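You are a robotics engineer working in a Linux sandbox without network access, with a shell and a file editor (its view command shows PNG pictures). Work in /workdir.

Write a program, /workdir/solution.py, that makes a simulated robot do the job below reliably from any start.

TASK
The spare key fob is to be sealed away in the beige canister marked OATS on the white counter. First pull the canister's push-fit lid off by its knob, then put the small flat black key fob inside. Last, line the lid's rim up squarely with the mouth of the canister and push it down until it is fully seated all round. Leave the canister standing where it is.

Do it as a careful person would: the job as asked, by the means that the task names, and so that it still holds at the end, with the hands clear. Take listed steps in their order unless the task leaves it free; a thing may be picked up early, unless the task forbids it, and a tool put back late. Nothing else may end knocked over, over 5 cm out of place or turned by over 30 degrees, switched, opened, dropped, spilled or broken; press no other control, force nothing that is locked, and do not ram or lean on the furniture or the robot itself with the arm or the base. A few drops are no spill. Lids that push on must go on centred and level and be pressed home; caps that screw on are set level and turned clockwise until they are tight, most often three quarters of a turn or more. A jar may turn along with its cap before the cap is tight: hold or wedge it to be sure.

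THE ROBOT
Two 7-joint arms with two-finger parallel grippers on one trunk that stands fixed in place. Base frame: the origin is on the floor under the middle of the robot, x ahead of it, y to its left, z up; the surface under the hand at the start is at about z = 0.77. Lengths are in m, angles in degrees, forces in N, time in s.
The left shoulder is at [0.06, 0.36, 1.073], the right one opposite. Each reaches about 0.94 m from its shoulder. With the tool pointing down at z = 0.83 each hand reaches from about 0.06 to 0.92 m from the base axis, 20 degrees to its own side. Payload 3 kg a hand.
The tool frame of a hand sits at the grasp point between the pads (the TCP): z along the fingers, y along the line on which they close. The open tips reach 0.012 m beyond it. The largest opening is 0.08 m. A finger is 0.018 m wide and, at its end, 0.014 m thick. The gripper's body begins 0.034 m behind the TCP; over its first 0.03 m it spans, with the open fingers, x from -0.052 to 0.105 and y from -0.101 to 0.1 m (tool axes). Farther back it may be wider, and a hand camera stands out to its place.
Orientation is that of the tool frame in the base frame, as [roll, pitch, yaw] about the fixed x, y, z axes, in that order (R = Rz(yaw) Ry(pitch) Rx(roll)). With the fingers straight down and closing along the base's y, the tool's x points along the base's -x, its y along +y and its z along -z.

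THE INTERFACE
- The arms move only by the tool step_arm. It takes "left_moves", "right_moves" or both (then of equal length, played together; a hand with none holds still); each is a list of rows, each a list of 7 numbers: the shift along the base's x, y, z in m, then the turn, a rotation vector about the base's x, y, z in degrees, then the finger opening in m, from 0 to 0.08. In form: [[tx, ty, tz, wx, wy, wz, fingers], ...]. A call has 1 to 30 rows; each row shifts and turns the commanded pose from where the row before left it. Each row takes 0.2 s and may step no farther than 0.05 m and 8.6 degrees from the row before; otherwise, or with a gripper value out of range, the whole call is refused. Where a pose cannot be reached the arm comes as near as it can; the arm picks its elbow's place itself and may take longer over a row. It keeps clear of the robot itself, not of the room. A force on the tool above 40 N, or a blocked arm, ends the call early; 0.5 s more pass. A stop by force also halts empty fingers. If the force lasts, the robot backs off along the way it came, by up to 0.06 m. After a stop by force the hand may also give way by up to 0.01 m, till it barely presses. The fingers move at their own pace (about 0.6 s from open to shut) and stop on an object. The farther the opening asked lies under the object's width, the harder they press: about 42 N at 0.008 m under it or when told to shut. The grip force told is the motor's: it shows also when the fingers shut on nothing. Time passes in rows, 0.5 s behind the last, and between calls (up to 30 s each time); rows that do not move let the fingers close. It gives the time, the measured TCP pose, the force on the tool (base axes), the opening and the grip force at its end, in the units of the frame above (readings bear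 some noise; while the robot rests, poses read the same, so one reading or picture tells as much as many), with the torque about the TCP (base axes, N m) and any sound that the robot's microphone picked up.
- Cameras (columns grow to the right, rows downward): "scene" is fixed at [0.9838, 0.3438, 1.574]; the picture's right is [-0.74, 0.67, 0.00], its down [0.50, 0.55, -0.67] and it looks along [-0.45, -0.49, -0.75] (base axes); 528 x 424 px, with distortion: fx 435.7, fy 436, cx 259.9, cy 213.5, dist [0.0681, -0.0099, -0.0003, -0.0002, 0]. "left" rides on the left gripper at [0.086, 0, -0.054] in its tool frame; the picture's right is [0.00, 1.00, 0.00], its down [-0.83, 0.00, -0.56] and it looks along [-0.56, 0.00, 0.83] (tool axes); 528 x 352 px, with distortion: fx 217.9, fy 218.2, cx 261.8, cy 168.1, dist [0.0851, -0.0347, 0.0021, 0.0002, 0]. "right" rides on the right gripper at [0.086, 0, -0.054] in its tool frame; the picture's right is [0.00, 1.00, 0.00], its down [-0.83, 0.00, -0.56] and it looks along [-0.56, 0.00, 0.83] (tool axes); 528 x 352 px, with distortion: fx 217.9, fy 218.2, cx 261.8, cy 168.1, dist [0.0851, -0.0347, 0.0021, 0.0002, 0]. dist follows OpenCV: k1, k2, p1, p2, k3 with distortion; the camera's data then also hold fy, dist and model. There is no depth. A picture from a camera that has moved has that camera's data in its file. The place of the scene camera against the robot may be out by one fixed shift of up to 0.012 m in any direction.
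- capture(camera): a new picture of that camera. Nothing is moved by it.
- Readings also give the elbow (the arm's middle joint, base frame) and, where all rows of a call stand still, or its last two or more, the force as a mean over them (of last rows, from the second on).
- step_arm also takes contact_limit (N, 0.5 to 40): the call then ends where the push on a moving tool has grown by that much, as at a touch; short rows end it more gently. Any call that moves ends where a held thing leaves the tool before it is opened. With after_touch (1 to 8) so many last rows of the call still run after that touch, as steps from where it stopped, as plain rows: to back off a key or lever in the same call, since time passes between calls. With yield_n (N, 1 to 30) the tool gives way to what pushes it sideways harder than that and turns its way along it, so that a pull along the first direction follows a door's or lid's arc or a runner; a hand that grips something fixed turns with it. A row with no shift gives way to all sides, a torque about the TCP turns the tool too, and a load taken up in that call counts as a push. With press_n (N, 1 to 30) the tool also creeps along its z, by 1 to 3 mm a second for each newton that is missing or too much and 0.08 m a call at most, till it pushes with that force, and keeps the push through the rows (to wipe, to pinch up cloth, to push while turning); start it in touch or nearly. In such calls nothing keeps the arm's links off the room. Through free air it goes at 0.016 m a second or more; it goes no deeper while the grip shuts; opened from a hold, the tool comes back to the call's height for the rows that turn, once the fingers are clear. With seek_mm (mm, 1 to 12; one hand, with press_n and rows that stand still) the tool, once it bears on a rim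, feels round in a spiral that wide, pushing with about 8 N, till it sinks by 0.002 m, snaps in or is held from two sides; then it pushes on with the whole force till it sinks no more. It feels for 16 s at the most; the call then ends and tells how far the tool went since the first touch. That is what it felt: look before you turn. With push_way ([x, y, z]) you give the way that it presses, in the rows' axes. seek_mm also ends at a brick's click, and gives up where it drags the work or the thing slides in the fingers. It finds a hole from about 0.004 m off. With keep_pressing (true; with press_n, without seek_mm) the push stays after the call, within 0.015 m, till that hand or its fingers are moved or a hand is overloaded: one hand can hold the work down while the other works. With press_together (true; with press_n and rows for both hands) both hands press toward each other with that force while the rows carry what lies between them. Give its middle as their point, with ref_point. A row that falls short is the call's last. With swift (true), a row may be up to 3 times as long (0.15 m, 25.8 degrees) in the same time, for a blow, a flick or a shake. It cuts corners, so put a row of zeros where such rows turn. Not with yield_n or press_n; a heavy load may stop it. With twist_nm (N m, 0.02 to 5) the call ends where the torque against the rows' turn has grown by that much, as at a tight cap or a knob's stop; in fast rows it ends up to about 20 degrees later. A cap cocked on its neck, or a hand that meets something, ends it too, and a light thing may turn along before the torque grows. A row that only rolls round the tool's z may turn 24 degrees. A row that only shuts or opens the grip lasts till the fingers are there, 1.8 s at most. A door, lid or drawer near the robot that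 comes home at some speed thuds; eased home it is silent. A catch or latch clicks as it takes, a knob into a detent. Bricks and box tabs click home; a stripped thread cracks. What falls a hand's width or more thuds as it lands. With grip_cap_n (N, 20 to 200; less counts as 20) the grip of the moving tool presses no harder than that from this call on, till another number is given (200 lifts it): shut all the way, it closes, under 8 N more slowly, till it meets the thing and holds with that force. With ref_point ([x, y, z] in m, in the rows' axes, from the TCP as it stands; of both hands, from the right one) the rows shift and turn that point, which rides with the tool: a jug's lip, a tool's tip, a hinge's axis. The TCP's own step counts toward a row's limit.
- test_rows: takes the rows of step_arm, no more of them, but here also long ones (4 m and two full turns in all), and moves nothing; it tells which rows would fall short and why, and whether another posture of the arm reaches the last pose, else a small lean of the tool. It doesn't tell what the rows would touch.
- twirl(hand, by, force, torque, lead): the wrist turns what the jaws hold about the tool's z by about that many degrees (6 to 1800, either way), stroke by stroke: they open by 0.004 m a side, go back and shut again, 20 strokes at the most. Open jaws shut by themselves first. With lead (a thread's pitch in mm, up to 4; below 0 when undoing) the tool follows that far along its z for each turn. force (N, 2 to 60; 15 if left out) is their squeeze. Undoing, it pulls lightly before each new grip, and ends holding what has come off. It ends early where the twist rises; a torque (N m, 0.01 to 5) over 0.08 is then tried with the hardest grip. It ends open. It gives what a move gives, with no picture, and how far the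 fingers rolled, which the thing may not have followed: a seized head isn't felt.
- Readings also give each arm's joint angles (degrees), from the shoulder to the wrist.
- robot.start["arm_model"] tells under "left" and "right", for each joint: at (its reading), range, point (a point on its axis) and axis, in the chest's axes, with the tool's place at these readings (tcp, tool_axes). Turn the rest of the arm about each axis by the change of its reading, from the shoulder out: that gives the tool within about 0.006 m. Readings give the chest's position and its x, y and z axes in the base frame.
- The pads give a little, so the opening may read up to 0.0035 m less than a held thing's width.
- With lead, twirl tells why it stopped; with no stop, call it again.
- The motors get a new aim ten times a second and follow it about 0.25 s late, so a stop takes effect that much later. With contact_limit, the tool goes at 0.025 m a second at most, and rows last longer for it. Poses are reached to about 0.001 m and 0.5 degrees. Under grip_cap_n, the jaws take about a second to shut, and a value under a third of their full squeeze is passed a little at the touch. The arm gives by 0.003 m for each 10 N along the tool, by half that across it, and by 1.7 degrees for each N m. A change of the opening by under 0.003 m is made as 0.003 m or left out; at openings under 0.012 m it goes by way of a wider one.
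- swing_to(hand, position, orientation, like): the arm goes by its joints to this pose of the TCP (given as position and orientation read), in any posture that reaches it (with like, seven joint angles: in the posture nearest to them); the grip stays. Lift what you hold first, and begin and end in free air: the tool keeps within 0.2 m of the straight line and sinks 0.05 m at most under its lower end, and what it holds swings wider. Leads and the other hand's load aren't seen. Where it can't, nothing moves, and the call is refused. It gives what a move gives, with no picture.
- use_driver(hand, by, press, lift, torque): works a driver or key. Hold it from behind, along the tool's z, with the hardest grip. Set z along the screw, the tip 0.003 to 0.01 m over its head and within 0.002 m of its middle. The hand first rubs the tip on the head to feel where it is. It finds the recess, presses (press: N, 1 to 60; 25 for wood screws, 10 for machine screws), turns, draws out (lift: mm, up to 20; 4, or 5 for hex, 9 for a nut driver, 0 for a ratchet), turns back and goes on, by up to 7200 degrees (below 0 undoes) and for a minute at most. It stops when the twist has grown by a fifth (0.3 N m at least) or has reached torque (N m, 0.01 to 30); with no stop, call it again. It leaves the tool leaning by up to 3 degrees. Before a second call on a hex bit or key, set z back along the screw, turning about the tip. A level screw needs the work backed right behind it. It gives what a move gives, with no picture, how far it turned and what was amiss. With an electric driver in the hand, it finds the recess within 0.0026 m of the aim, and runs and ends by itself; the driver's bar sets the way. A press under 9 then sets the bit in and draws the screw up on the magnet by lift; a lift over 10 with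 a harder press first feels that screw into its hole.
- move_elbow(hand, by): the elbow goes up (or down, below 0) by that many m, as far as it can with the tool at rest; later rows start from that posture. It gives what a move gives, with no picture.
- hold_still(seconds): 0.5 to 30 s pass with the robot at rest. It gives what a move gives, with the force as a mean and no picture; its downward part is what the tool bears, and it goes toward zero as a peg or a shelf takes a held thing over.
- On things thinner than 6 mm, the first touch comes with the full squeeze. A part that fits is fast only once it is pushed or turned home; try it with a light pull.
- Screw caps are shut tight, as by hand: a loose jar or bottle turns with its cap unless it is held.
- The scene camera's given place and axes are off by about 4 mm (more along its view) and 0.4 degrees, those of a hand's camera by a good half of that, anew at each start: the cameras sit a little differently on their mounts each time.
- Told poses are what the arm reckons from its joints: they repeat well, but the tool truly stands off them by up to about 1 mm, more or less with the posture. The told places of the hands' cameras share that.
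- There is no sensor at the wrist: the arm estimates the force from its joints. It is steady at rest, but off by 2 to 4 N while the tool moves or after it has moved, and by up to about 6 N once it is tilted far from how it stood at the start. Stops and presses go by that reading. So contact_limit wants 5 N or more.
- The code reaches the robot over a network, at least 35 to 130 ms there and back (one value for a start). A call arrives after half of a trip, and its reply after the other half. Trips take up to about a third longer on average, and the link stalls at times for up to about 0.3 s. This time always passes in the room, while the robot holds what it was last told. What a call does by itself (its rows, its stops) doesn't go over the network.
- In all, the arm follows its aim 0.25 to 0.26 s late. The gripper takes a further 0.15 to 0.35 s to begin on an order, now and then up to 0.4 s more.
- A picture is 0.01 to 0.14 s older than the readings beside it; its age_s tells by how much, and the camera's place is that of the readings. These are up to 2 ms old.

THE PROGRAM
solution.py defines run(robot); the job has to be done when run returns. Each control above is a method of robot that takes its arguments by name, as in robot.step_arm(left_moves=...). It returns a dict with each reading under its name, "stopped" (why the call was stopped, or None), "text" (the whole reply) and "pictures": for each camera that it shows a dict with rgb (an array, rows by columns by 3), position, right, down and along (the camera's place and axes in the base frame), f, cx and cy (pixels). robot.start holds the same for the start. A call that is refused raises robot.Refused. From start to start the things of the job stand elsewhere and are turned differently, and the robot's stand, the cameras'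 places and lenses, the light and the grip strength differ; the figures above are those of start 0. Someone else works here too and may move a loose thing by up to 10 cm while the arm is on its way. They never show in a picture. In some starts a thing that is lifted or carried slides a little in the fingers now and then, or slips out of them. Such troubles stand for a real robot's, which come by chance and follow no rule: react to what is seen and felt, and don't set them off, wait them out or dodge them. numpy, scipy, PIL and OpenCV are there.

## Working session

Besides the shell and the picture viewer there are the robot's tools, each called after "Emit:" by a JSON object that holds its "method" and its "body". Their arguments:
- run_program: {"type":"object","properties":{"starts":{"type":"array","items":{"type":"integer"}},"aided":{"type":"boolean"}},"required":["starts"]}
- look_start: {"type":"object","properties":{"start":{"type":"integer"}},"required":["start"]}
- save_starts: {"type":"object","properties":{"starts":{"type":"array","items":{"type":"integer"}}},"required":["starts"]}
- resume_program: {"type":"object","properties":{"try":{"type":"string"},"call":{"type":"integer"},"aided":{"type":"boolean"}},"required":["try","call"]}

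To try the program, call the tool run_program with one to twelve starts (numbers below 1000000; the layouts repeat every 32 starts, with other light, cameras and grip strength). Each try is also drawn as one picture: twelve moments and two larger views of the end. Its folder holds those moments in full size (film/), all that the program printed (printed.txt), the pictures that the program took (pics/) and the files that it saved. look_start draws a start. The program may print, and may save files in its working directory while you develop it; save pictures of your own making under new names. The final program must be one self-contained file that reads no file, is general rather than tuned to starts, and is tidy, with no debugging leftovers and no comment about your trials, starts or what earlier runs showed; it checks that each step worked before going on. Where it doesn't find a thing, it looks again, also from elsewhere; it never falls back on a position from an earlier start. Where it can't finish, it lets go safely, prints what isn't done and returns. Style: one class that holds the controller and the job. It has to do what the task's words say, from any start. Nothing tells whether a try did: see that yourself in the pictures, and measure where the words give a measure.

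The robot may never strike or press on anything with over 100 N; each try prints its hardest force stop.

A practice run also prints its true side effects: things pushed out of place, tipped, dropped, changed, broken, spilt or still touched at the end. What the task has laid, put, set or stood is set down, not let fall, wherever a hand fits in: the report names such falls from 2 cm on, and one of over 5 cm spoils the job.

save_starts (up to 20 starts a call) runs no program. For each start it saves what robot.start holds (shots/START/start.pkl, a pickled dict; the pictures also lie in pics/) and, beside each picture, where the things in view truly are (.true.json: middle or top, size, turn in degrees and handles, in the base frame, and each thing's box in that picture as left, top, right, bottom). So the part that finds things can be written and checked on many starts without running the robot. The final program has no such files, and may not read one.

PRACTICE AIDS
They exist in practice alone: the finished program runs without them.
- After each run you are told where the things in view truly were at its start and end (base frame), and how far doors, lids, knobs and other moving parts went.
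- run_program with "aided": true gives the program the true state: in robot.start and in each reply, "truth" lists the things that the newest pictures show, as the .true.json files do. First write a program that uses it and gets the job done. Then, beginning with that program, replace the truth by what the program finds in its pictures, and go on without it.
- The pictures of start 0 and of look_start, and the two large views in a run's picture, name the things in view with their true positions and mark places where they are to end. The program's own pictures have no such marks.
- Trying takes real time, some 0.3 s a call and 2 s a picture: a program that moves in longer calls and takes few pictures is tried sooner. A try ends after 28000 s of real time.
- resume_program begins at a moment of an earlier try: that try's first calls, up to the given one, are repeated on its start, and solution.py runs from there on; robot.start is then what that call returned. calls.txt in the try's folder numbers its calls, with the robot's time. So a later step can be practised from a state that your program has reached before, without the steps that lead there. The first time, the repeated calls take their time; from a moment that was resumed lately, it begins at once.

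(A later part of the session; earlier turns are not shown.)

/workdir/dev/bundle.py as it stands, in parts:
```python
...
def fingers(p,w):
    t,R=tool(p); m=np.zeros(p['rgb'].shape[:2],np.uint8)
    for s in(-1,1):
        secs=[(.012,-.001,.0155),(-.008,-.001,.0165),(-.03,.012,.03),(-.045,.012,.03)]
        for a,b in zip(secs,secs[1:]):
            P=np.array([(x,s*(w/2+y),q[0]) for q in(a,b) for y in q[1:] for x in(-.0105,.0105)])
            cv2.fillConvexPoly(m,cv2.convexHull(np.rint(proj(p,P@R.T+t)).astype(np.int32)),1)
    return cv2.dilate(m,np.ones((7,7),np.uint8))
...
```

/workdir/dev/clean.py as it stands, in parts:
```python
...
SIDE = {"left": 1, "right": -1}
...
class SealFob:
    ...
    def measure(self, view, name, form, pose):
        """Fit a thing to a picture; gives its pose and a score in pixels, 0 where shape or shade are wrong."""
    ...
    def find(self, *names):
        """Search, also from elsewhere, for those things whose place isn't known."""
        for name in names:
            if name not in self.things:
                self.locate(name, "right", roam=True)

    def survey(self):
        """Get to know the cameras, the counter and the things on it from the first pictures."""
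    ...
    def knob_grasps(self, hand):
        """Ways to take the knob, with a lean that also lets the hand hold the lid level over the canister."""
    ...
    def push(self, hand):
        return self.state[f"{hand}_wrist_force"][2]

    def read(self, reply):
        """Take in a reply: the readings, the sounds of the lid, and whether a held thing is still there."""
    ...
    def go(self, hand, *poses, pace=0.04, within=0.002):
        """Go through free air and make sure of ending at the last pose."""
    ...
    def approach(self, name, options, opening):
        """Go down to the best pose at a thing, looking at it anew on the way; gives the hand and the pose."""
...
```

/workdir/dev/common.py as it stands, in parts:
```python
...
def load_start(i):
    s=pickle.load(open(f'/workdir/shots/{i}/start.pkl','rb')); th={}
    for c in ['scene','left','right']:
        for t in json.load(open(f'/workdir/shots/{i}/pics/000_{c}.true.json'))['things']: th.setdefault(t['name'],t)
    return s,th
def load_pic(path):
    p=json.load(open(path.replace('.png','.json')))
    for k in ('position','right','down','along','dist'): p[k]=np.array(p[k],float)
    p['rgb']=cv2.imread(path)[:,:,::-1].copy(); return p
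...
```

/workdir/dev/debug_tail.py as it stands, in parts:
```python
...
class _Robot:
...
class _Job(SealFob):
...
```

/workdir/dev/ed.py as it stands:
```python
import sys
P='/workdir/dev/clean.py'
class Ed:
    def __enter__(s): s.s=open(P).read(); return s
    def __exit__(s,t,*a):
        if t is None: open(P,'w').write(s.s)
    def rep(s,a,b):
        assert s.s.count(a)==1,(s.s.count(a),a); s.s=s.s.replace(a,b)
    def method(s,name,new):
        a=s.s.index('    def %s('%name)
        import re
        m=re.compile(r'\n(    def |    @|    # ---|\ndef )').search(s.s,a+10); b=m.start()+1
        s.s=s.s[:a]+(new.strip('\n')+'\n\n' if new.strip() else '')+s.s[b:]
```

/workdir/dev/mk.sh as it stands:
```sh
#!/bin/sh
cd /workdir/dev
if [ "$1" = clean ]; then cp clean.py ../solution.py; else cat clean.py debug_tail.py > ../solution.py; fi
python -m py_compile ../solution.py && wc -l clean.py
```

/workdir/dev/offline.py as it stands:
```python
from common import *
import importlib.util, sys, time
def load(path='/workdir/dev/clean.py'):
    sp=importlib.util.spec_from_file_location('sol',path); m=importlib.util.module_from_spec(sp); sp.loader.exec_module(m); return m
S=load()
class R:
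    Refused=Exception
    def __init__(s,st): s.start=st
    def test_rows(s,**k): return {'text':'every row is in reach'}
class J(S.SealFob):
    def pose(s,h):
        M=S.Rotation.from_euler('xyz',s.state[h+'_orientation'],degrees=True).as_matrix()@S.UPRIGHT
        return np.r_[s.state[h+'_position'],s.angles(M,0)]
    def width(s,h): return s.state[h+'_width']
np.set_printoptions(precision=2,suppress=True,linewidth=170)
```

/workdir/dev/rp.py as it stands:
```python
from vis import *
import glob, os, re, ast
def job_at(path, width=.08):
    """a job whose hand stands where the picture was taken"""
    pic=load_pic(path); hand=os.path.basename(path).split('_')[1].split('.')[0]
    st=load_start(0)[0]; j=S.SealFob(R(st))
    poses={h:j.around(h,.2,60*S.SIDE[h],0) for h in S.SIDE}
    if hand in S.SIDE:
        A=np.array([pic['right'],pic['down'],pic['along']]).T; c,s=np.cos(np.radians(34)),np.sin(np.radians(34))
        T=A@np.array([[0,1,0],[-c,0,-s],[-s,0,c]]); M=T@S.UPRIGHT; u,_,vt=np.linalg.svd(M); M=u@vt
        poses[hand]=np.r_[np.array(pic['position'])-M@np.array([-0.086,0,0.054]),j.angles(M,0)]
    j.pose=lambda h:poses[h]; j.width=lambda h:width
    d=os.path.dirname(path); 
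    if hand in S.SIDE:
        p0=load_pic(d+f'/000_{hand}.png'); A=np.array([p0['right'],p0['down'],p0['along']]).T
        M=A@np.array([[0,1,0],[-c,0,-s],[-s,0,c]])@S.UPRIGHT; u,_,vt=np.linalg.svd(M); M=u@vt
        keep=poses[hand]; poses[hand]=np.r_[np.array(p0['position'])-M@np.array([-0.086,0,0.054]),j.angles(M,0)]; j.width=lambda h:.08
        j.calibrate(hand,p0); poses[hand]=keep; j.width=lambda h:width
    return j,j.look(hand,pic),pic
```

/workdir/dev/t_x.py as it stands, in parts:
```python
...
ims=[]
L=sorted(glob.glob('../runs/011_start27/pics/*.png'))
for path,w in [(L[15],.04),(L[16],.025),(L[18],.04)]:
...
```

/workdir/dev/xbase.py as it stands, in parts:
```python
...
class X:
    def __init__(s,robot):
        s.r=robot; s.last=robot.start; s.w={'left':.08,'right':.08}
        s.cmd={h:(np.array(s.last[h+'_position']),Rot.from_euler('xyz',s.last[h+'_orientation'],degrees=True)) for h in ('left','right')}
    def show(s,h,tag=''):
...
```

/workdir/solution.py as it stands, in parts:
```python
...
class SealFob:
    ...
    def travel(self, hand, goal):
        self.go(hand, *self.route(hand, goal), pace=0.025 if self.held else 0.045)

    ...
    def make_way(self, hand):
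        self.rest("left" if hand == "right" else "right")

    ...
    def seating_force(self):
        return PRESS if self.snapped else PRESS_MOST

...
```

```bash
cd /workdir; cat > dev/pops.py <<'EOF'
import glob,re,collections,numpy as np
C=collections.Counter(); sn=[]; zs=[]
for d in sorted(glob.glob('runs/01[4-9]_*')+glob.glob('runs/02*')):
    try: L=open(d+'/log.txt').read().splitlines()
    except: continue
    T='\n'.join(L); zs.append(max(map(float,re.findall(r' c\(\S+ \S+ (\S+)',T) or [0])))
    i=[k for k,l in enumerate(L) if 'pop' in l]
    if i:
        m=re.match(r'\d+\s+\d+s (\w) (\d+)',L[i[0]]); C[m[2]]+=1
        if m[2]!='1': print(d[5:],re.sub(' +',' ',L[i[0]-1])[:130],'\n    ',re.sub(' +',' ',L[i[0]])[:170])
    else: C['none']+=1
    for l in L:
        if 'snap' in l: sn.append(eval(re.search(r'F (\[.*?\])',l)[1])[2]); break
print(C,'max can z',max(zs),'snap F',np.percentile(sn,[0,10,50,90,100]))
EOF
python dev/pops.py | tail -24
```

```text
     10 14s r 6 [0.6542 -0.1786 0.9474|-3.1 0.3 -0.3] F [-0.5, 1.3, -0.9] w 0.0202 q7 23.0 ['heard: pop'] c(0.654 -0.179 0.837 t0) l(0.654 -0.179 0.928 t1) k(0.758 0.058 0.776
015_start16 9 13s r 1 [0.7362 -0.1270 0.9322|8.8 -0.2 -0.1] F [0.4, -0.2, -0.1] w 0.0198 q7 13.2 c(0.737 -0.127 0.838 t0) l(0.737 -0.127 0.913 
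     10 15s r 6 [0.7368 -0.1265 0.9478|8.8 -0.1 -0.2] F [0.5, 0.9, -0.4] w 0.0198 q7 13.2 ['heard: pop'] c(0.737 -0.127 0.837 t0) l(0.738 -0.127 0.929 t0) k(0.824 -0.012 0.776
015_start30 9 13s r 1 [0.6746 -0.1776 0.9322|16.5 0.4 0.2] F [0.6, -0.1, 0.6] w 0.0192 q7 2.6 c(0.675 -0.178 0.837 t0) l(0.675 -0.178 0.912 t0 
     10 14s r 6 [0.6745 -0.1777 0.9478|16.5 -0.2 -0.2] F [0.5, -1.0, -1.7] w 0.0192 q7 2.8 ['heard: pop'] c(0.675 -0.178 0.837 t0) l(0.674 -0.178 0.928 t1) k(0.829 0.130 0.776
015_start31 9 13s r 1 [0.6470 -0.2131 0.9328|14.0 0.1 0.0] F [-3.4, -0.9, 2.1] w 0.0195 q7 1.6 c(0.646 -0.213 0.837 t0) l(0.646 -0.213 0.913 t 
     10 15s r 6 [0.6464 -0.2136 0.9475|14.0 0.1 0.1] F [-1.2, -1.9, -1.0] w 0.0195 q7 1.4 ['heard: pop'] c(0.646 -0.213 0.837 t0) l(0.646 -0.214 0.928 t0) k(0.676 -0.004 0.776
015_start42 10 14s r 1 [0.7177 -0.0923 0.9324|12.3 -0.2 -0.0] F [0.5, -0.4, 2.1] w 0.019 q7 13.5 c(0.717 -0.092 0.837 t0) l(0.717 -0.092 0.913 
     11 16s r 5 [0.7177 -0.0927 0.9471|11.8 0.2 -0.1] F [-0.3, 0.0, 0.4] w 0.019 q7 14.0 ['heard: pop'] c(0.717 -0.092 0.837 t0) l(0.717 -0.092 0.927 t0) k(0.711 0.052 0.776 t
015_start58 9 15s l 1 [0.8185 -0.0036 0.9335|-25.4 22.2 -0.1] F [-0.2, 1.1, -1.5] w 0.0198 q7 4.9 c(0.820 -0.004 0.838 t0) l(0.820 -0.004 0.91 
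     10 16s l 6 [0.8193 -0.0039 0.9483|-25.4 22.1 -0.1] F [-1.0, 0.7, -2.1] w 0.0198 q7 4.7 ['heard: pop'] c(0.820 -0.004 0.837 t0) l(0.820 -0.004 0.928 t0) k(0.762 0.108 0.77
016_start37 9 13s r 1 [0.5454 -0.1812 0.9328|10.3 0.3 -0.1] F [-1.0, -0.1, 0.6] w 0.0195 q7 11.4 c(0.546 -0.181 0.837 t0) l(0.546 -0.181 0.913 
     10 15s r 5 [0.5459 -0.1807 0.9480|10.3 -0.1 0.1] F [-1.4, -1.3, 0.1] w 0.0195 q7 10.8 ['heard: pop'] c(0.546 -0.181 0.837 t0) l(0.546 -0.180 0.928 t0) k(0.697 0.010 0.776
016_start44 10 14s r 1 [0.7265 -0.1637 0.9333|16.3 -0.0 0.1] F [0.8, -0.8, 1.5] w 0.0195 q7 3.1 c(0.726 -0.165 0.837 t0) l(0.726 -0.165 0.913  
     11 16s r 5 [0.7266 -0.1639 0.9473|16.3 -0.0 0.1] F [1.0, 0.8, -0.1] w 0.0195 q7 2.9 ['heard: pop'] c(0.726 -0.165 0.837 t0) l(0.726 -0.165 0.927 t0) k(0.791 -0.006 0.776 
017_start70 9 12s r 1 [0.6554 -0.1793 0.9327|16.8 -0.3 -0.1] F [0.2, -0.1, -0.1] w 0.0198 q7 3.4 c(0.654 -0.179 0.837 t0) l(0.654 -0.179 0.913 
     10 14s r 6 [0.6549 -0.1800 0.9482|16.8 -0.2 -0.1] F [-0.8, 0.4, -2.3] w 0.0198 q7 3.2 ['heard: pop'] c(0.654 -0.179 0.837 t0) l(0.654 -0.180 0.928 t0) k(0.758 0.058 0.776
017_start75 9 13s r 1 [0.7664 -0.1880 0.9324|-46.5 0.2 0.0] F [0.2, 0.7, -0.3] w 0.0195 q7 61.0 c(0.766 -0.188 0.837 t0) l(0.766 -0.188 0.913  
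     10 15s r 6 [0.7668 -0.1888 0.9483|-46.5 0.2 0.0] F [-0.3, 0.4, -0.4] w 0.0195 q7 60.9 ['heard: pop'] c(0.766 -0.188 0.837 t0) l(0.767 -0.189 0.929 t0) k(0.724 -0.059 0.77
018_start76 10 14s r 1 [0.7272 -0.1655 0.9330|6.0 -0.2 -0.0] F [0.0, -0.8, 1.3] w 0.0194 q7 13.4 c(0.726 -0.165 0.837 t0) l(0.726 -0.165 0.913 
     11 16s r 5 [0.7267 -0.1658 0.9482|6.0 -0.2 -0.0] F [0.0, 0.4, -0.2] w 0.0194 q7 13.3 ['heard: pop'] c(0.726 -0.165 0.837 t0) l(0.726 -0.165 0.928 t0) k(0.791 -0.006 0.776
018_start80 13 16s r 1 [0.7386 -0.1265 0.9336|8.7 -0.1 -0.1] F [0.1, -1.2, 2.5] w 0.0196 q7 13.7 c(0.737 -0.127 0.837 t0) l(0.737 -0.127 0.913 
     14 18s r 6 [0.7374 -0.1269 0.9490|8.7 -0.0 -0.1] F [-0.2, -1.1, 0.3] w 0.0196 q7 13.6 ['heard: pop'] c(0.736 -0.127 0.837 t0) l(0.736 -0.128 0.929 t0) k(0.824 -0.012 0.77
Counter({'1': 57, '6': 11, '5': 4}) max can z 0.838 snap F [1.3  3.1  5.1  6.85 8.  ]
```

```bash
cd /workdir/dev; cat clean.py debug_tail.py > ../solution.py; cat >> ../solution.py <<'EOF'

def run(robot):
    r = _Robot(robot); j = _Job(r); r.job = j; j.survey(); j.find("lid")
    hand, grasp = j.approach("lid", lambda: {h: j.knob_grasps(h) for h in SIDE}, 0.03)
    j.go(hand, grasp, pace=0.004, within=0.001); f0 = j.push(hand)
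    j.opening[hand] = 0.0
    j.read(r.step_arm(**{hand + "_moves": [[0] * 7]}, grip_cap_n=20))
    out = ["grip:%s" % ("held" if j.snapped else "POP")]
    if j.snapped:
        for i in range(16):
            j.read(r.step_arm(**{hand + "_moves": [[0, 0, 0.0005, 0, 0, 0, 0]]}))
            out.append("%.1f/%.0f%s" % (j.push(hand) - f0, 1000 * (r.truth["canister"]["centre"][2] - .837), "" if j.snapped else " POP"))
            if not j.snapped: break
    print(*out)
EOF
```

```text
(no output)
```

Emit:
{"method": "run_program", "body": {"starts": [6,16,30,31,42,58,37,44], "aided": true}}

```text
start 6: the program ran to its end; ended at 15 s after 10 calls; force stops 0; side effects: chair canister/cap is still touched; picture: runs/020_start6/film.png
truly, at the start (base frame, m): canister middle [0.654, -0.179, 0.837], turned 42.0 degrees; key fob middle [0.758, 0.058, 0.776], turned 84.0 degrees; lid middle [0.654, -0.179, 0.913], turned 42.0 degrees; plant stake middle [0.544, -0.29, 0.772], turned -132.0 degrees; power bank middle [0.643, -0.382, 0.778], turned -133.0 degrees
truly, at the end (base frame, m): canister middle [0.654, -0.179, 0.837], turned 42.0 degrees; key fob middle [0.758, 0.058, 0.776], turned 84.0 degrees; lid middle [0.654, -0.179, 0.913], turned 42.0 degrees; plant stake middle [0.544, -0.29, 0.772], turned -132.0 degrees; power bank middle [0.643, -0.382, 0.778], turned -133.0 degrees; paper towel roll middle [0.933, -0.24, 0.918], turned -135.0 degrees; paper towel stand middle [0.933, -0.24, 0.95], turned -95.0 degrees; trash bag box middle [0.774, -0.562, 0.842], turned -139.0 degrees; pack of folded trash bags middle [0.774, -0.562, 0.828], turned -139.0 degrees
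grip:POP

start 16: the program ran to its end; ended at 15 s after 10 calls; force stops 0; side effects: chair canister/cap is still touched; picture: runs/020_start16/film.png
truly, at the start (base frame, m): canister middle [0.737, -0.127, 0.837], turned 1.0 degrees; key fob middle [0.824, -0.012, 0.776], turned 84.0 degrees; lid middle [0.737, -0.127, 0.913], turned 1.0 degrees; plant stake middle [0.545, -0.361, 0.772], turned -132.0 degrees; power bank middle [0.644, -0.452, 0.778], turned -133.0 degrees; paper towel roll middle [0.933, -0.311, 0.918], turned -135.0 degrees; paper towel stand middle [0.933, -0.311, 0.95], turned -95.0 degrees
truly, at the end (base frame, m): canister middle [0.737, -0.127, 0.837], turned 1.0 degrees; key fob middle [0.824, -0.012, 0.776], turned 84.0 degrees; lid middle [0.737, -0.127, 0.912], turned 1.0 degrees; paper towel roll middle [0.933, -0.311, 0.918], turned -135.0 degrees; paper towel stand middle [0.933, -0.311, 0.95], turned -95.0 degrees; plant stake middle [0.545, -0.361, 0.772], turned -132.0 degrees; power bank middle [0.644, -0.452, 0.778], turned -133.0 degrees
grip:POP

start 30: the program ran to its end; ended at 14 s after 10 calls; force stops 0; side effects: chair canister/cap is still touched; picture: runs/020_start30/film.png
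truly, at the start (base frame, m): canister middle [0.675, -0.178, 0.837], turned 32.0 degrees; key fob middle [0.829, 0.13, 0.776], turned 168.0 degrees; lid middle [0.675, -0.178, 0.913], turned 32.0 degrees; plant stake middle [0.545, -0.29, 0.772], turned -132.0 degrees; power bank middle [0.644, -0.382, 0.778], turned -133.0 degrees
truly, at the end (base frame, m): canister middle [0.675, -0.178, 0.837], turned 32.0 degrees; key fob middle [0.829, 0.13, 0.776], turned 168.0 degrees; lid middle [0.674, -0.178, 0.912], turned 32.0 degrees; plant stake middle [0.545, -0.29, 0.772], turned -132.0 degrees; power bank middle [0.644, -0.382, 0.778], turned -133.0 degrees; paper towel roll middle [0.933, -0.24, 0.918], turned -135.0 degrees; paper towel stand middle [0.933, -0.24, 0.95], turned -95.0 degrees; trash bag box middle [0.774, -0.562, 0.842], turned -139.0 degrees
grip:POP

start 31: the program ran to its end; ended at 16 s after 13 calls; force stops 0; side effects: chair canister/cap is still touched; picture: runs/020_start31/film.png
truly, at the start (base frame, m): canister middle [0.646, -0.213, 0.837], turned -28.0 degrees; key fob middle [0.676, -0.004, 0.776], turned -77.0 degrees; lid middle [0.646, -0.213, 0.913], turned -28.0 degrees; plant stake middle [0.509, -0.325, 0.772], turned -132.0 degrees
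truly, at the end (base frame, m): canister middle [0.646, -0.213, 0.837], turned -28.0 degrees; key fob middle [0.676, -0.004, 0.776], turned -77.0 degrees; lid middle [0.646, -0.213, 0.914], turned -28.0 degrees; plant stake middle [0.509, -0.325, 0.772], turned -132.0 degrees; paper towel roll middle [0.898, -0.276, 0.918], turned -135.0 degrees; power bank middle [0.608, -0.417, 0.778], turned -133.0 degrees; paper towel stand middle [0.898, -0.276, 0.95], turned -95.0 degrees; trash bag box middle [0.739, -0.597, 0.842], turned -139.0 degrees
grip:held 0.1/0 0.0/0 POP

start 42: the program ran to its end; ended at 13 s after 10 calls; force stops 0; side effects: chair canister/cap is still touched; picture: runs/020_start42/film.png
truly, at the start (base frame, m): canister middle [0.717, -0.092, 0.837], turned 49.0 degrees; key fob middle [0.711, 0.052, 0.776], turned -3.0 degrees; lid middle [0.717, -0.092, 0.913], turned 49.0 degrees; paper towel roll middle [0.863, -0.24, 0.918], turned -135.0 degrees; plant stake middle [0.474, -0.29, 0.772], turned -132.0 degrees; power bank middle [0.573, -0.382, 0.778], turned -133.0 degrees
truly, at the end (base frame, m): canister middle [0.717, -0.091, 0.837], turned 49.0 degrees; key fob middle [0.711, 0.052, 0.776], turned -3.0 degrees; lid middle [0.717, -0.091, 0.912], turned 49.0 degrees; paper towel roll middle [0.863, -0.24, 0.918], turned -135.0 degrees; paper towel stand middle [0.863, -0.24, 0.95], turned -95.0 degrees; plant stake middle [0.474, -0.29, 0.772], turned -132.0 degrees; power bank middle [0.573, -0.382, 0.778], turned -133.0 degrees
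grip:POP

start 58: the program ran to its end; ended at 14 s after 10 calls; force stops 0; side effects: chair canister/cap is still touched; picture: runs/020_start58/film.png
truly, at the start (base frame, m): canister middle [0.82, -0.003, 0.837], turned -32.0 degrees; key fob middle [0.762, 0.108, 0.776], turned -16.0 degrees; plant stake middle [0.545, -0.219, 0.772], turned -132.0 degrees; power bank middle [0.644, -0.311, 0.778], turned -133.0 degrees; lid middle [0.82, -0.003, 0.913], turned -32.0 degrees
truly, at the end (base frame, m): canister middle [0.82, -0.002, 0.837], turned -33.0 degrees; key fob middle [0.762, 0.108, 0.776], turned -16.0 degrees; lid middle [0.82, -0.002, 0.912], turned -33.0 degrees; paper towel roll middle [0.933, -0.17, 0.918], turned -135.0 degrees; paper towel stand middle [0.933, -0.17, 0.95], turned -95.0 degrees; plant stake middle [0.545, -0.219, 0.772], turned -132.0 degrees; power bank middle [0.644, -0.311, 0.778], turned -133.0 degrees; round planter middle [1.184, 0.23, 0.845], turned -135.0 degrees; sponge middle [1.202, -0.184, 0.786]
grip:POP

start 37: the program ran to its end; ended at 15 s after 12 calls; force stops 0; side effects: chair canister/cap is still touched; picture: runs/020_start37/film.png
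truly, at the start (base frame, m): canister middle [0.546, -0.181, 0.837], turned 129.0 degrees; key fob middle [0.697, 0.01, 0.776], turned -111.0 degrees; lid middle [0.546, -0.181, 0.913], turned 129.0 degrees; plant stake middle [0.509, -0.325, 0.772], turned -132.0 degrees
truly, at the end (base frame, m): canister middle [0.546, -0.18, 0.837], turned 129.0 degrees; key fob middle [0.697, 0.01, 0.776], turned -111.0 degrees; lid middle [0.546, -0.18, 0.915], turned 129.0 degrees; plant stake middle [0.509, -0.325, 0.772], turned -132.0 degrees; power bank middle [0.608, -0.417, 0.778], turned -133.0 degrees; paper towel roll middle [0.898, -0.276, 0.918], turned -135.0 degrees; paper towel stand middle [0.898, -0.276, 0.95], turned -95.0 degrees
grip:held 0.2/0 0.4/0 POP

start 44: the program ran to its end; ended at 13 s after 10 calls; force stops 0; side effects: chair canister/cap is still touched; picture: runs/020_start44/film.png
truly, at the start (base frame, m): canister middle [0.726, -0.165, 0.837], turned 11.0 degrees; key fob middle [0.791, -0.006, 0.776], turned 45.0 degrees; lid middle [0.726, -0.165, 0.913], turned 11.0 degrees; plant stake middle [0.509, -0.325, 0.772], turned -132.0 degrees
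truly, at the end (base frame, m): canister middle [0.727, -0.165, 0.837], turned 11.0 degrees; key fob middle [0.791, -0.006, 0.776], turned 45.0 degrees; lid middle [0.727, -0.165, 0.912], turned 11.0 degrees; paper towel roll middle [0.898, -0.276, 0.918], turned -135.0 degrees; paper towel stand middle [0.898, -0.276, 0.95], turned -95.0 degrees; plant stake middle [0.509, -0.325, 0.772], turned -132.0 degrees; power bank middle [0.608, -0.417, 0.778], turned -133.0 degrees; trash bag box middle [0.739, -0.597, 0.842], turned -139.0 degrees; pack of folded trash bags middle [0.739, -0.597, 0.828], turned -139.0 degrees; torch middle [0.99, -0.495, 0.792], turned -135.0 degrees
grip:POP
```

```bash
cd /workdir/dev; cat > e5.py <<'EOF'
from ed import Ed
with Ed() as e:
    e.rep("ATTEMPTS = 8\n","ATTEMPTS = 12\n")
    e.rep('''"""After trouble: put back what is held, clear the hands away and forget where things were."""''',
          '''"""Put back whatever is held, clear the hands away and forget where things were."""''')
    e.rep('''    def run(self):
        steps =''','''    def run(self):
        """Do the steps in their order, each till it has worked or the attempts are used up."""
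        steps =''')
    e.rep('''    def seating_force(self):
''','''    def seating_force(self):
        """How hard to press the lid: firmly once it has snapped, and harder as long as it hasn't."""
''')
    e.rep('''    def travel(self, hand, goal):
''','''    def travel(self, hand, goal):
        """Go to above a pose, more slowly with something in the fingers."""
''')
    e.rep('''    def push(self, hand):
''','''    def push(self, hand):
        """The upward force on a hand, which grows as it presses down."""
''')
    e.rep('''    def make_way(self, hand):
''','''    def make_way(self, hand):
        """Take the other hand out of this one's way."""
''')
EOF
python e5.py; ./mk.sh clean; cd ..; awk 'length>120' solution.py | wc -l; grep -n -i -E "truth|debug|open\(|trial|start [0-9]|earlier|TODO" solution.py; python - <<'EOF'
import ast,re
s=open('/workdir/solution.py').read(); t=ast.parse(s)
names=[n.name for n in ast.walk(t) if isinstance(n,ast.FunctionDef)]+[x.id for n in t.body if isinstance(n,ast.Assign) for tg in n.targets for x in ast.walk(tg) if isinstance(x,ast.Name)]
print('unused:',[n for n in names if len(re.findall(r'\b%s\b'%n,s))<2])
print([ (i+1,l.strip()) for i,l in enumerate(s.splitlines()) if '#' in l and '---' not in l][:30])
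EOF
md5sum solution.py; cp solution.py dev/final_v1.py
```

```text
1062 clean.py
0
unused: ['__init__']
[(14, '# The robot.'), (22, "# The things. The lid's frame is at the middle of its knob, the canister's at the middle of its mouth."), (35, "# Shades as ranges of log brightness, log red/blue and log red/green, all against the counter's white."), (45, '# Seen from above, each thing is a patch of one shade within a ring of another: (shade, radius from, radius to).'), (52, '# The forms in which a thing may show: its height there, the yaws to try, how far a fit may move each part'), (53, '# of its pose, and the share of its outline that has to lie on edges.'), (65, '# The work space, as a grid of cells with levels above the counter.'), (72, 'HOVER = RIM + 0.085              # height at which things are carried'), (73, 'HIGH = 1.2                       # height at which an empty hand waits, turns or searches'), (74, 'RELEASE = 0.006                  # how much wider the fingers open to let go'), (75, 'KNOB_GRIP = 0.003                # grasp point above the middle of the knob'), (77, 'TOUCH = 6.0                      # newtons that count as a touch'), (78, 'PRESS, PRESS_MOST = 15.0, 36.0   # newtons on the lid once it has snapped, and the most before that'), (79, 'DRAG_COST = 4.0                  # how much easier a grasp has to get for a drag to be worth it'), (294, '# Blur spreads an edge evenly to both sides only in linear light.')]
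4cab4f60b1afbe3e74a6ec35d7beb6bd  solution.py
```

Emit:
{"method": "run_program", "body": {"starts": [200,201,202,203,204,205,206,207,208,209,210,211], "aided": false}}

```text
start 200: the program ran to its end; ended at 136 s after 92 calls; force stops 0; side effects: none; picture: runs/021_start200/film.png
truly, at the start (base frame, m): canister middle [0.704, -0.082, 0.837], turned -124.0 degrees; key fob middle [0.86, 0.16, 0.776], turned -70.0 degrees; lid middle [0.704, -0.082, 0.913], turned -124.0 degrees; paper towel roll middle [0.933, -0.24, 0.918], turned -135.0 degrees; power bank middle [0.643, -0.382, 0.778], turned -133.0 degrees; plant stake middle [0.544, -0.29, 0.772], turned -132.0 degrees
truly, at the end (base frame, m): canister middle [0.706, -0.082, 0.837], turned -124.0 degrees; key fob middle [0.704, -0.08, 0.78], turned -42.0 degrees; plant stake middle [0.544, -0.29, 0.772], turned -132.0 degrees
truly, parts that move: litter bin lid turns from 0 (shut) to 80 (open) degrees: -0 at the start, -0 to -0 on the way, -0 at the end; litter bin clasp turns from 0 (shut) to 80 (open) degrees: -0 at the start, -0 to -0 on the way, -0 at the end
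Done: the fob is in the canister and the lid is pressed home.

start 201: the program ran to its end; ended at 180 s after 107 calls; force stops 0; side effects: none; picture: runs/021_start201/film.png
truly, at the start (base frame, m): canister middle [0.664, -0.121, 0.837], turned -5.0 degrees; key fob middle [0.737, 0.024, 0.776], turned 155.0 degrees; lid middle [0.664, -0.121, 0.913], turned -5.0 degrees; plant stake middle [0.544, -0.29, 0.772], turned -132.0 degrees; power bank middle [0.643, -0.382, 0.778], turned -133.0 degrees; trash bag box middle [0.774, -0.562, 0.842], turned -139.0 degrees; pack of folded trash bags middle [0.774, -0.562, 0.828], turned -139.0 degrees
truly, at the end (base frame, m): canister middle [0.664, -0.121, 0.837], turned -4.0 degrees; key fob middle [0.662, -0.12, 0.78], turned 151.0 degrees; lid middle [0.664, -0.121, 0.912], turned -79.0 degrees; plant stake middle [0.544, -0.29, 0.772], turned -132.0 degrees
truly, parts that move: litter bin lid turns from 0 (shut) to 80 (open) degrees: -0 at the start, -0 to -0 on the way, -0 at the end
Done: the fob is in the canister and the lid is pressed home.

start 202: the program ran to its end; ended at 159 s after 103 calls; force stops 0; side effects: none; picture: runs/021_start202/film.png
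truly, at the start (base frame, m): canister middle [0.717, -0.092, 0.837], turned 48.0 degrees; key fob middle [0.711, 0.052, 0.776], turned -3.0 degrees; lid middle [0.717, -0.092, 0.913], turned 48.0 degrees; plant stake middle [0.474, -0.29, 0.772], turned -132.0 degrees; power bank middle [0.573, -0.382, 0.778], turned -133.0 degrees; paper towel roll middle [0.863, -0.24, 0.918], turned -135.0 degrees; paper towel stand middle [0.863, -0.24, 0.95], turned -95.0 degrees
truly, at the end (base frame, m): canister middle [0.716, -0.095, 0.837], turned 48.0 degrees; power bank middle [0.573, -0.382, 0.778], turned -133.0 degrees; plant stake middle [0.474, -0.29, 0.772], turned -132.0 degrees
truly, parts that move: litter bin lid turns from 0 (shut) to 80 (open) degrees: -0 at the start, -0 to -0 on the way, -0 at the end; litter bin clasp turns from 0 (shut) to 80 (open) degrees: -0 at the start, -0 to -0 on the way, -0 at the end
Done: the fob is in the canister and the lid is pressed home.

start 203: the program ran to its end; ended at 129 s after 89 calls; force stops 0; side effects: none; picture: runs/021_start203/film.png
truly, at the start (base frame, m): canister middle [0.767, -0.188, 0.837], turned -125.0 degrees; key fob middle [0.724, -0.059, 0.776], turned -90.0 degrees; plant stake middle [0.545, -0.361, 0.772], turned -132.0 degrees; lid middle [0.767, -0.188, 0.913], turned -125.0 degrees; power bank middle [0.644, -0.452, 0.778], turned -133.0 degrees
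truly, at the end (base frame, m): canister middle [0.769, -0.188, 0.837], turned -125.0 degrees; key fob middle [0.77, -0.19, 0.78], turned 14.0 degrees; plant stake middle [0.545, -0.361, 0.772], turned -132.0 degrees; lid middle [0.769, -0.188, 0.913], turned -125.0 degrees
truly, parts that move: litter bin lid turns from 0 (shut) to 80 (open) degrees: -0 at the start, -0 to -0 on the way, -0 at the end
Done: the fob is in the canister and the lid is pressed home.

start 204: the program ran to its end; ended at 128 s after 88 calls; force stops 0; side effects: none; picture: runs/021_start204/film.png
truly, at the start (base frame, m): canister middle [0.726, -0.165, 0.837], turned 11.0 degrees; key fob middle [0.791, -0.006, 0.776], turned 45.0 degrees; lid middle [0.726, -0.165, 0.913], turned 11.0 degrees
truly, at the end (base frame, m): canister middle [0.728, -0.165, 0.837], turned 11.0 degrees; key fob middle [0.729, -0.162, 0.78], turned -49.0 degrees; lid middle [0.728, -0.165, 0.912], turned -34.0 degrees; plant stake middle [0.509, -0.325, 0.772], turned -132.0 degrees; power bank middle [0.608, -0.417, 0.778], turned -133.0 degrees
truly, parts that move: litter bin lid turns from 0 (shut) to 80 (open) degrees: -0 at the start, -0 to -0 on the way, -0 at the end
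Done: the fob is in the canister and the lid is pressed home.

start 205: the program ran to its end; ended at 121 s after 89 calls; force stops 0; side effects: none; picture: runs/021_start205/film.png
truly, at the start (base frame, m): canister middle [0.67, -0.157, 0.837], turned 59.0 degrees; key fob middle [0.785, -0.017, 0.776], turned 158.0 degrees; lid middle [0.67, -0.157, 0.913], turned 59.0 degrees; plant stake middle [0.509, -0.325, 0.772], turned -132.0 degrees; power bank middle [0.608, -0.417, 0.778], turned -133.0 degrees; paper towel roll middle [0.898, -0.276, 0.918], turned -135.0 degrees
truly, at the end (base frame, m): canister middle [0.672, -0.157, 0.837], turned 59.0 degrees; key fob middle [0.669, -0.157, 0.78], turned 159.0 degrees; lid middle [0.672, -0.157, 0.913], turned 59.0 degrees; plant stake middle [0.509, -0.325, 0.772], turned -132.0 degrees; power bank middle [0.608, -0.417, 0.778], turned -133.0 degrees
truly, parts that move: litter bin lid turns from 0 (shut) to 80 (open) degrees: -0 at the start, -0 to -0 on the way, -0 at the end
Done: the fob is in the canister and the lid is pressed home.

start 206: the program ran to its end; ended at 220 s after 138 calls; force stops 0; side effects: none; picture: runs/021_start206/film.png
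truly, at the start (base frame, m): canister middle [0.795, -0.107, 0.837], turned -178.0 degrees; key fob middle [0.875, 0.124, 0.776], turned 135.0 degrees; lid middle [0.795, -0.107, 0.913], turned -178.0 degrees; plant stake middle [0.58, -0.325, 0.772], turned -132.0 degrees
truly, at the end (base frame, m): canister middle [0.794, -0.108, 0.837], turned -178.0 degrees; key fob middle [0.795, -0.108, 0.78], turned 148.0 degrees; plant stake middle [0.58, -0.325, 0.772], turned -132.0 degrees
truly, parts that move: litter bin lid turns from 0 (shut) to 80 (open) degrees: -0 at the start, -0 to -0 on the way, -0 at the end; litter bin clasp turns from 0 (shut) to 80 (open) degrees: -0 at the start, -0 to -0 on the way, -0 at the end
Trouble: there is no clear way to reach the fob.
Done: the fob is in the canister and the lid is pressed home.

start 207: the program ran to its end; ended at 133 s after 90 calls; force stops 0; side effects: none; picture: runs/021_start207/film.png
truly, at the start (base frame, m): canister middle [0.645, -0.158, 0.837], turned 153.0 degrees; key fob middle [0.8, 0.039, 0.776], turned 120.0 degrees; lid middle [0.645, -0.158, 0.913], turned 153.0 degrees; plant stake middle [0.544, -0.361, 0.772], turned -132.0 degrees
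truly, at the end (base frame, m): canister middle [0.644, -0.159, 0.837], turned 154.0 degrees; key fob middle [0.642, -0.158, 0.78], turned 139.0 degrees; lid middle [0.644, -0.159, 0.912], turned 154.0 degrees; plant stake middle [0.544, -0.361, 0.772], turned -132.0 degrees
truly, parts that move: litter bin lid turns from 0 (shut) to 80 (open) degrees: -0 at the start, -0 to -0 on the way, -0 at the end
Done: the fob is in the canister and the lid is pressed home.

start 208: the program ran to its end; ended at 218 s after 126 calls; force stops 0; side effects: none; picture: runs/021_start208/film.png
truly, at the start (base frame, m): canister middle [0.737, -0.127, 0.837], turned 1.0 degrees; key fob middle [0.824, -0.012, 0.776], turned 84.0 degrees; lid middle [0.737, -0.127, 0.913], turned 1.0 degrees; plant stake middle [0.544, -0.361, 0.772], turned -132.0 degrees
truly, at the end (base frame, m): canister middle [0.737, -0.127, 0.837], turned 1.0 degrees; key fob middle [0.737, -0.125, 0.78], turned 143.0 degrees; plant stake middle [0.544, -0.361, 0.772], turned -132.0 degrees
truly, parts that move: litter bin lid turns from 0 (shut) to 80 (open) degrees: -0 at the start, -0 to -0 on the way, -0 at the end; litter bin clasp turns from 0 (shut) to 80 (open) degrees: -0 at the start, -0 to -0 on the way, -0 at the end
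Trouble: the fob is not to be seen.
Done: the fob is in the canister and the lid is pressed home.

start 209: the program ran to its end; ended at 131 s after 92 calls; force stops 0; side effects: none; picture: runs/021_start209/film.png
truly, at the start (base frame, m): canister middle [0.63, -0.053, 0.837], turned -116.0 degrees; key fob middle [0.795, 0.17, 0.776], turned 36.0 degrees; lid middle [0.63, -0.053, 0.913], turned -116.0 degrees; paper towel roll middle [0.863, -0.24, 0.918], turned -135.0 degrees; power bank middle [0.573, -0.382, 0.778], turned -133.0 degrees; plant stake middle [0.474, -0.29, 0.772], turned -132.0 degrees; paper towel stand middle [0.863, -0.24, 0.95], turned -95.0 degrees; trash bag box middle [0.704, -0.562, 0.842], turned -139.0 degrees; pack of folded trash bags middle [0.704, -0.562, 0.828], turned -139.0 degrees
truly, at the end (base frame, m): canister middle [0.63, -0.053, 0.837], turned -116.0 degrees; key fob middle [0.632, -0.054, 0.78], turned 36.0 degrees; power bank middle [0.573, -0.382, 0.778], turned -133.0 degrees; plant stake middle [0.474, -0.29, 0.772], turned -132.0 degrees; lid middle [0.63, -0.053, 0.912], turned -115.0 degrees
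truly, parts that move: litter bin lid turns from 0 (shut) to 80 (open) degrees: -0 at the start, -0 to -0 on the way, -0 at the end; litter bin clasp turns from 0 (shut) to 80 (open) degrees: -0 at the start, -0 to -0 on the way, -0 at the end
Done: the fob is in the canister and the lid is pressed home.

start 210: the program ran to its end; ended at 174 s after 113 calls; force stops 0; side effects: none; picture: runs/021_start210/film.png
truly, at the start (base frame, m): canister middle [0.703, -0.083, 0.837], turned 169.0 degrees; key fob middle [0.899, 0.22, 0.776], turned 57.0 degrees; lid middle [0.703, -0.083, 0.913], turned 169.0 degrees; plant stake middle [0.544, -0.29, 0.772], turned -132.0 degrees; power bank middle [0.643, -0.382, 0.778], turned -133.0 degrees
truly, at the end (base frame, m): canister middle [0.704, -0.082, 0.837], turned 169.0 degrees; key fob middle [0.705, -0.078, 0.78], turned -59.0 degrees; plant stake middle [0.544, -0.29, 0.772], turned -132.0 degrees
truly, parts that move: litter bin lid turns from 0 (shut) to 80 (open) degrees: -0 at the start, -0 to -0 on the way, -0 at the end; litter bin clasp turns from 0 (shut) to 80 (open) degrees: -0 at the start, -0 to -0 on the way, -0 at the end
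Trouble: the fob slipped from the fingers.
Done: the fob is in the canister and the lid is pressed home.

start 211: the program ran to its end; ended at 288 s after 160 calls; force stops 0; side effects: none; picture: runs/021_start211/film.png
truly, at the start (base frame, m): canister middle [0.791, -0.097, 0.837], turned -8.0 degrees; key fob middle [0.878, 0.048, 0.776], turned -147.0 degrees; lid middle [0.791, -0.097, 0.913], turned -8.0 degrees; plant stake middle [0.544, -0.361, 0.772], turned -132.0 degrees; power bank middle [0.643, -0.453, 0.778], turned -133.0 degrees
truly, at the end (base frame, m): canister middle [0.793, -0.097, 0.837], turned -8.0 degrees; key fob middle [0.785, -0.087, 0.78], turned -47.0 degrees; plant stake middle [0.544, -0.361, 0.772], turned -132.0 degrees
truly, parts that move: litter bin lid turns from 0 (shut) to 80 (open) degrees: -0 at the start, -0 to -0 on the way, -0 at the end; litter bin clasp turns from 0 (shut) to 80 (open) degrees: -0 at the start, -0 to -0 on the way, -0 at the end
Trouble: the fob slipped from the fingers.
Done: the fob is in the canister and the lid is pressed home.
```

```bash
cd /workdir; tail -5 runs/021_start202/calls.txt | cut -c1-200; ls runs/021_start202 runs/021_start202/film; cat > dev/verify.py <<'EOF'
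import sys,glob,json,os,cv2,numpy as np
sys.path.insert(0,'/workdir/dev')
from vis import *
def crop(path,pt,half,size=200):
    pic=load_pic(path); A=np.array([pic['right'],pic['down'],pic['along']]); q=A@(np.array(pt)-pic['position'])
    if q[2]<.05: return None
    u,v=q[0]/q[2]*pic['f']+pic['cx'],q[1]/q[2]*pic['f']+pic['cy']; h=half/q[2]*pic['f']
    M=np.array([[2*h/size,0,u-h],[0,2*h/size,v-h]])
    return cv2.warpAffine(np.ascontiguousarray(pic['rgb'][...,::-1]),M,(size,size),flags=cv2.INTER_CUBIC|cv2.WARP_INVERSE_MAP)
truth={}
tiles=[]
for d in sorted(glob.glob('/workdir/runs/%s_*'%sys.argv[1])):
    n=int(d.split('start')[1]); can=np.array(load_start(n%32)[1]['canister']['centre'])
    pics=sorted(p for p in glob.glob(d+'/pics/*.png') if 'scene' not in p and '/000_' not in p)
    # the picture that follows the release: the last one close over the canister before the lid is fetched
    near=[(p,np.hypot(*(np.array(json.load(open(p[:-3]+'json'))['position'])[:2]-can[:2]))) for p in pics]
    dark=[]
    for p,r in near:
        c=crop(p,[*can[:2],.905],.075)
        if c is not None and r<.17: dark.append((p,c))
    k=[i for i,(p,c) in enumerate(dark)]
    sel=[]
    for p,c in dark:
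        f=crop(p,[*can[:2],.782],.035,60); g=f.mean(2); mouth=c[70:130,70:130].astype(float).mean((0,1))
        sel.append((p,c,(np.percentile(g,85)-np.percentile(g,15))*(abs(mouth[2]-mouth[0])<22)*(mouth.mean()<130)))
    best=max(sel[len(sel)//2-1:-2],key=lambda s:s[2])
    a=np.clip(best[1]*1.5,0,255).astype(np.uint8); b=crop(pics[-1],[*can[:2],.905],.075)
    t=np.hstack([a,b]); cv2.putText(t,'%d %s'%(n,os.path.basename(best[0])[:3]),(3,14),0,.5,(0,0,255),1); tiles.append(t)
while len(tiles)%3: tiles.append(tiles[0]*0)
cv2.imwrite('/workdir/t.png',np.vstack([np.hstack(tiles[i:i+3]) for i in range(0,len(tiles),3)]))
EOF
cd dev; python verify.py 021
```

```text
99 152.1 s step_arm
100 153.6 s step_arm
101 153.7 s capture
102 155.4 s hold_still
103 158.8 s step_arm
runs/021_start202:
calls.txt
film
film.png
pics
printed.txt
solution.py

runs/021_start202/film:
00_0s.png
01_12s.png
02_26s.png
03_48s.png
04_62s.png
05_82s.png
06_87s.png
07_98s.png
08_114s.png
09_130s.png
10_145s.png
11_159s.png
```

View /workdir/t.png

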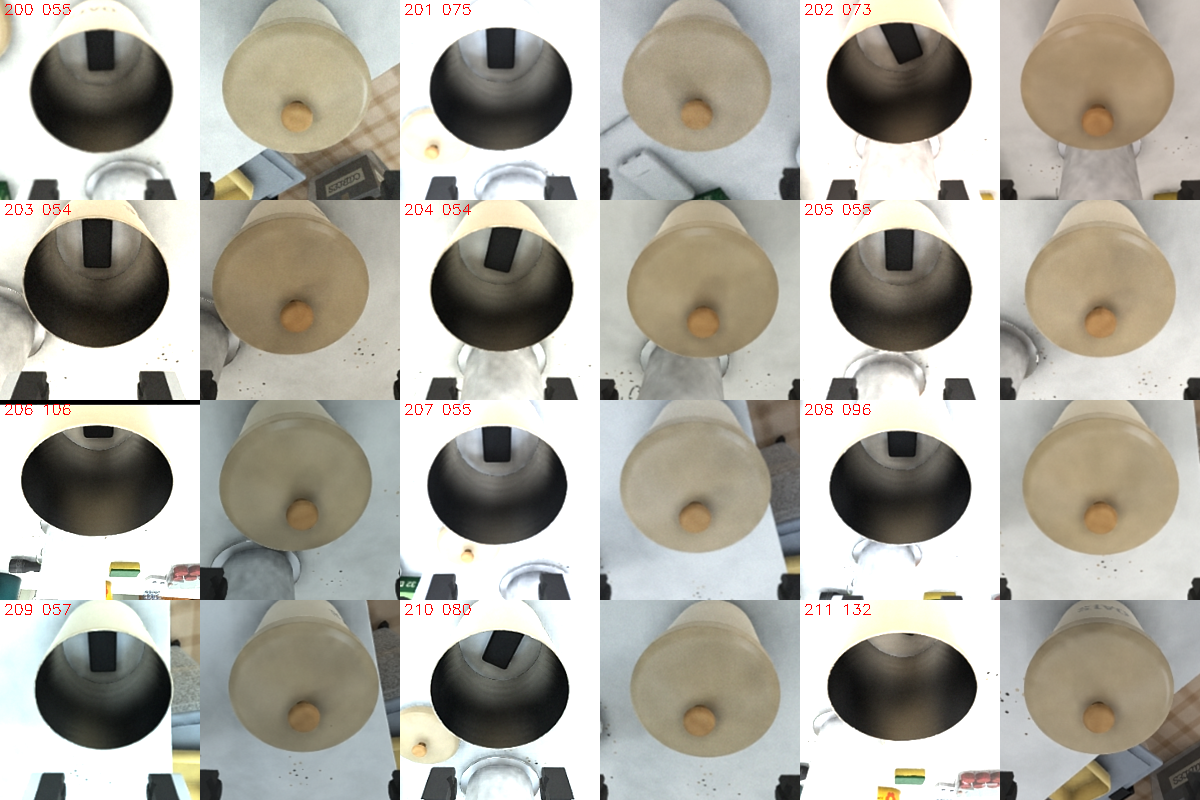

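```bash
cd /workdir/dev; cat > seat.py <<'EOF'
from rp import *
import sys
for d in sorted(glob.glob('/workdir/runs/%s_*'%sys.argv[1])):
    n=int(d.split('start')[1]); can=np.array(load_start(n%32)[1]['canister']['centre'])
    j,view,pic=job_at(sorted(glob.glob(d+'/pics/*.png'))[-1])
    p,sc=j.measure(view,'lid','loose',np.r_[can[:2],S.KNOB_SEATED+.004,0,0,0])
    print(n,'dz %+.1f mm tilt %.1f (%.0f)'%(1000*(p[2]-S.KNOB_SEATED),np.hypot(*p[4:]),sc),end=' | ')
EOF
python seat.py 021; echo; echo "aided reference (truth: seated):"; python seat.py 019
```

```text
200 dz +0.5 mm tilt 0.2 (353) | 201 dz +0.5 mm tilt 0.4 (455) | 202 dz +1.7 mm tilt 0.3 (485) | 203 dz +0.8 mm tilt 0.2 (448) | 204 dz +0.5 mm tilt 0.3 (475) | 205 dz +1.1 mm tilt 0.3 (469) | 206 dz +0.6 mm tilt 0.1 (423) | 207 dz +0.3 mm tilt 0.3 (438) | 208 dz +0.7 mm tilt 0.3 (498) | 209 dz +0.5 mm tilt 0.5 (408) | 210 dz +0.8 mm tilt 0.3 (476) | 211 dz +1.5 mm tilt 0.3 (421) | 
aided reference (truth: seated):
115 dz +0.9 mm tilt 0.0 (462) | 116 dz +1.0 mm tilt 0.4 (420) | 117 dz +0.3 mm tilt 0.4 (514) | 123 dz +0.3 mm tilt 0.2 (452) | 88 dz +0.1 mm tilt 0.5 (374) | 89 dz +1.0 mm tilt 0.4 (452) | 90 dz +1.2 mm tilt 0.2 (468) | 91 dz +0.4 mm tilt 0.2 (464) | 92 dz -1.0 mm tilt 0.4 (523) | 93 dz +0.4 mm tilt 0.3 (471) | 94 dz +0.1 mm tilt 0.5 (461) | 95 dz +0.2 mm tilt 0.4 (436) | 
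```

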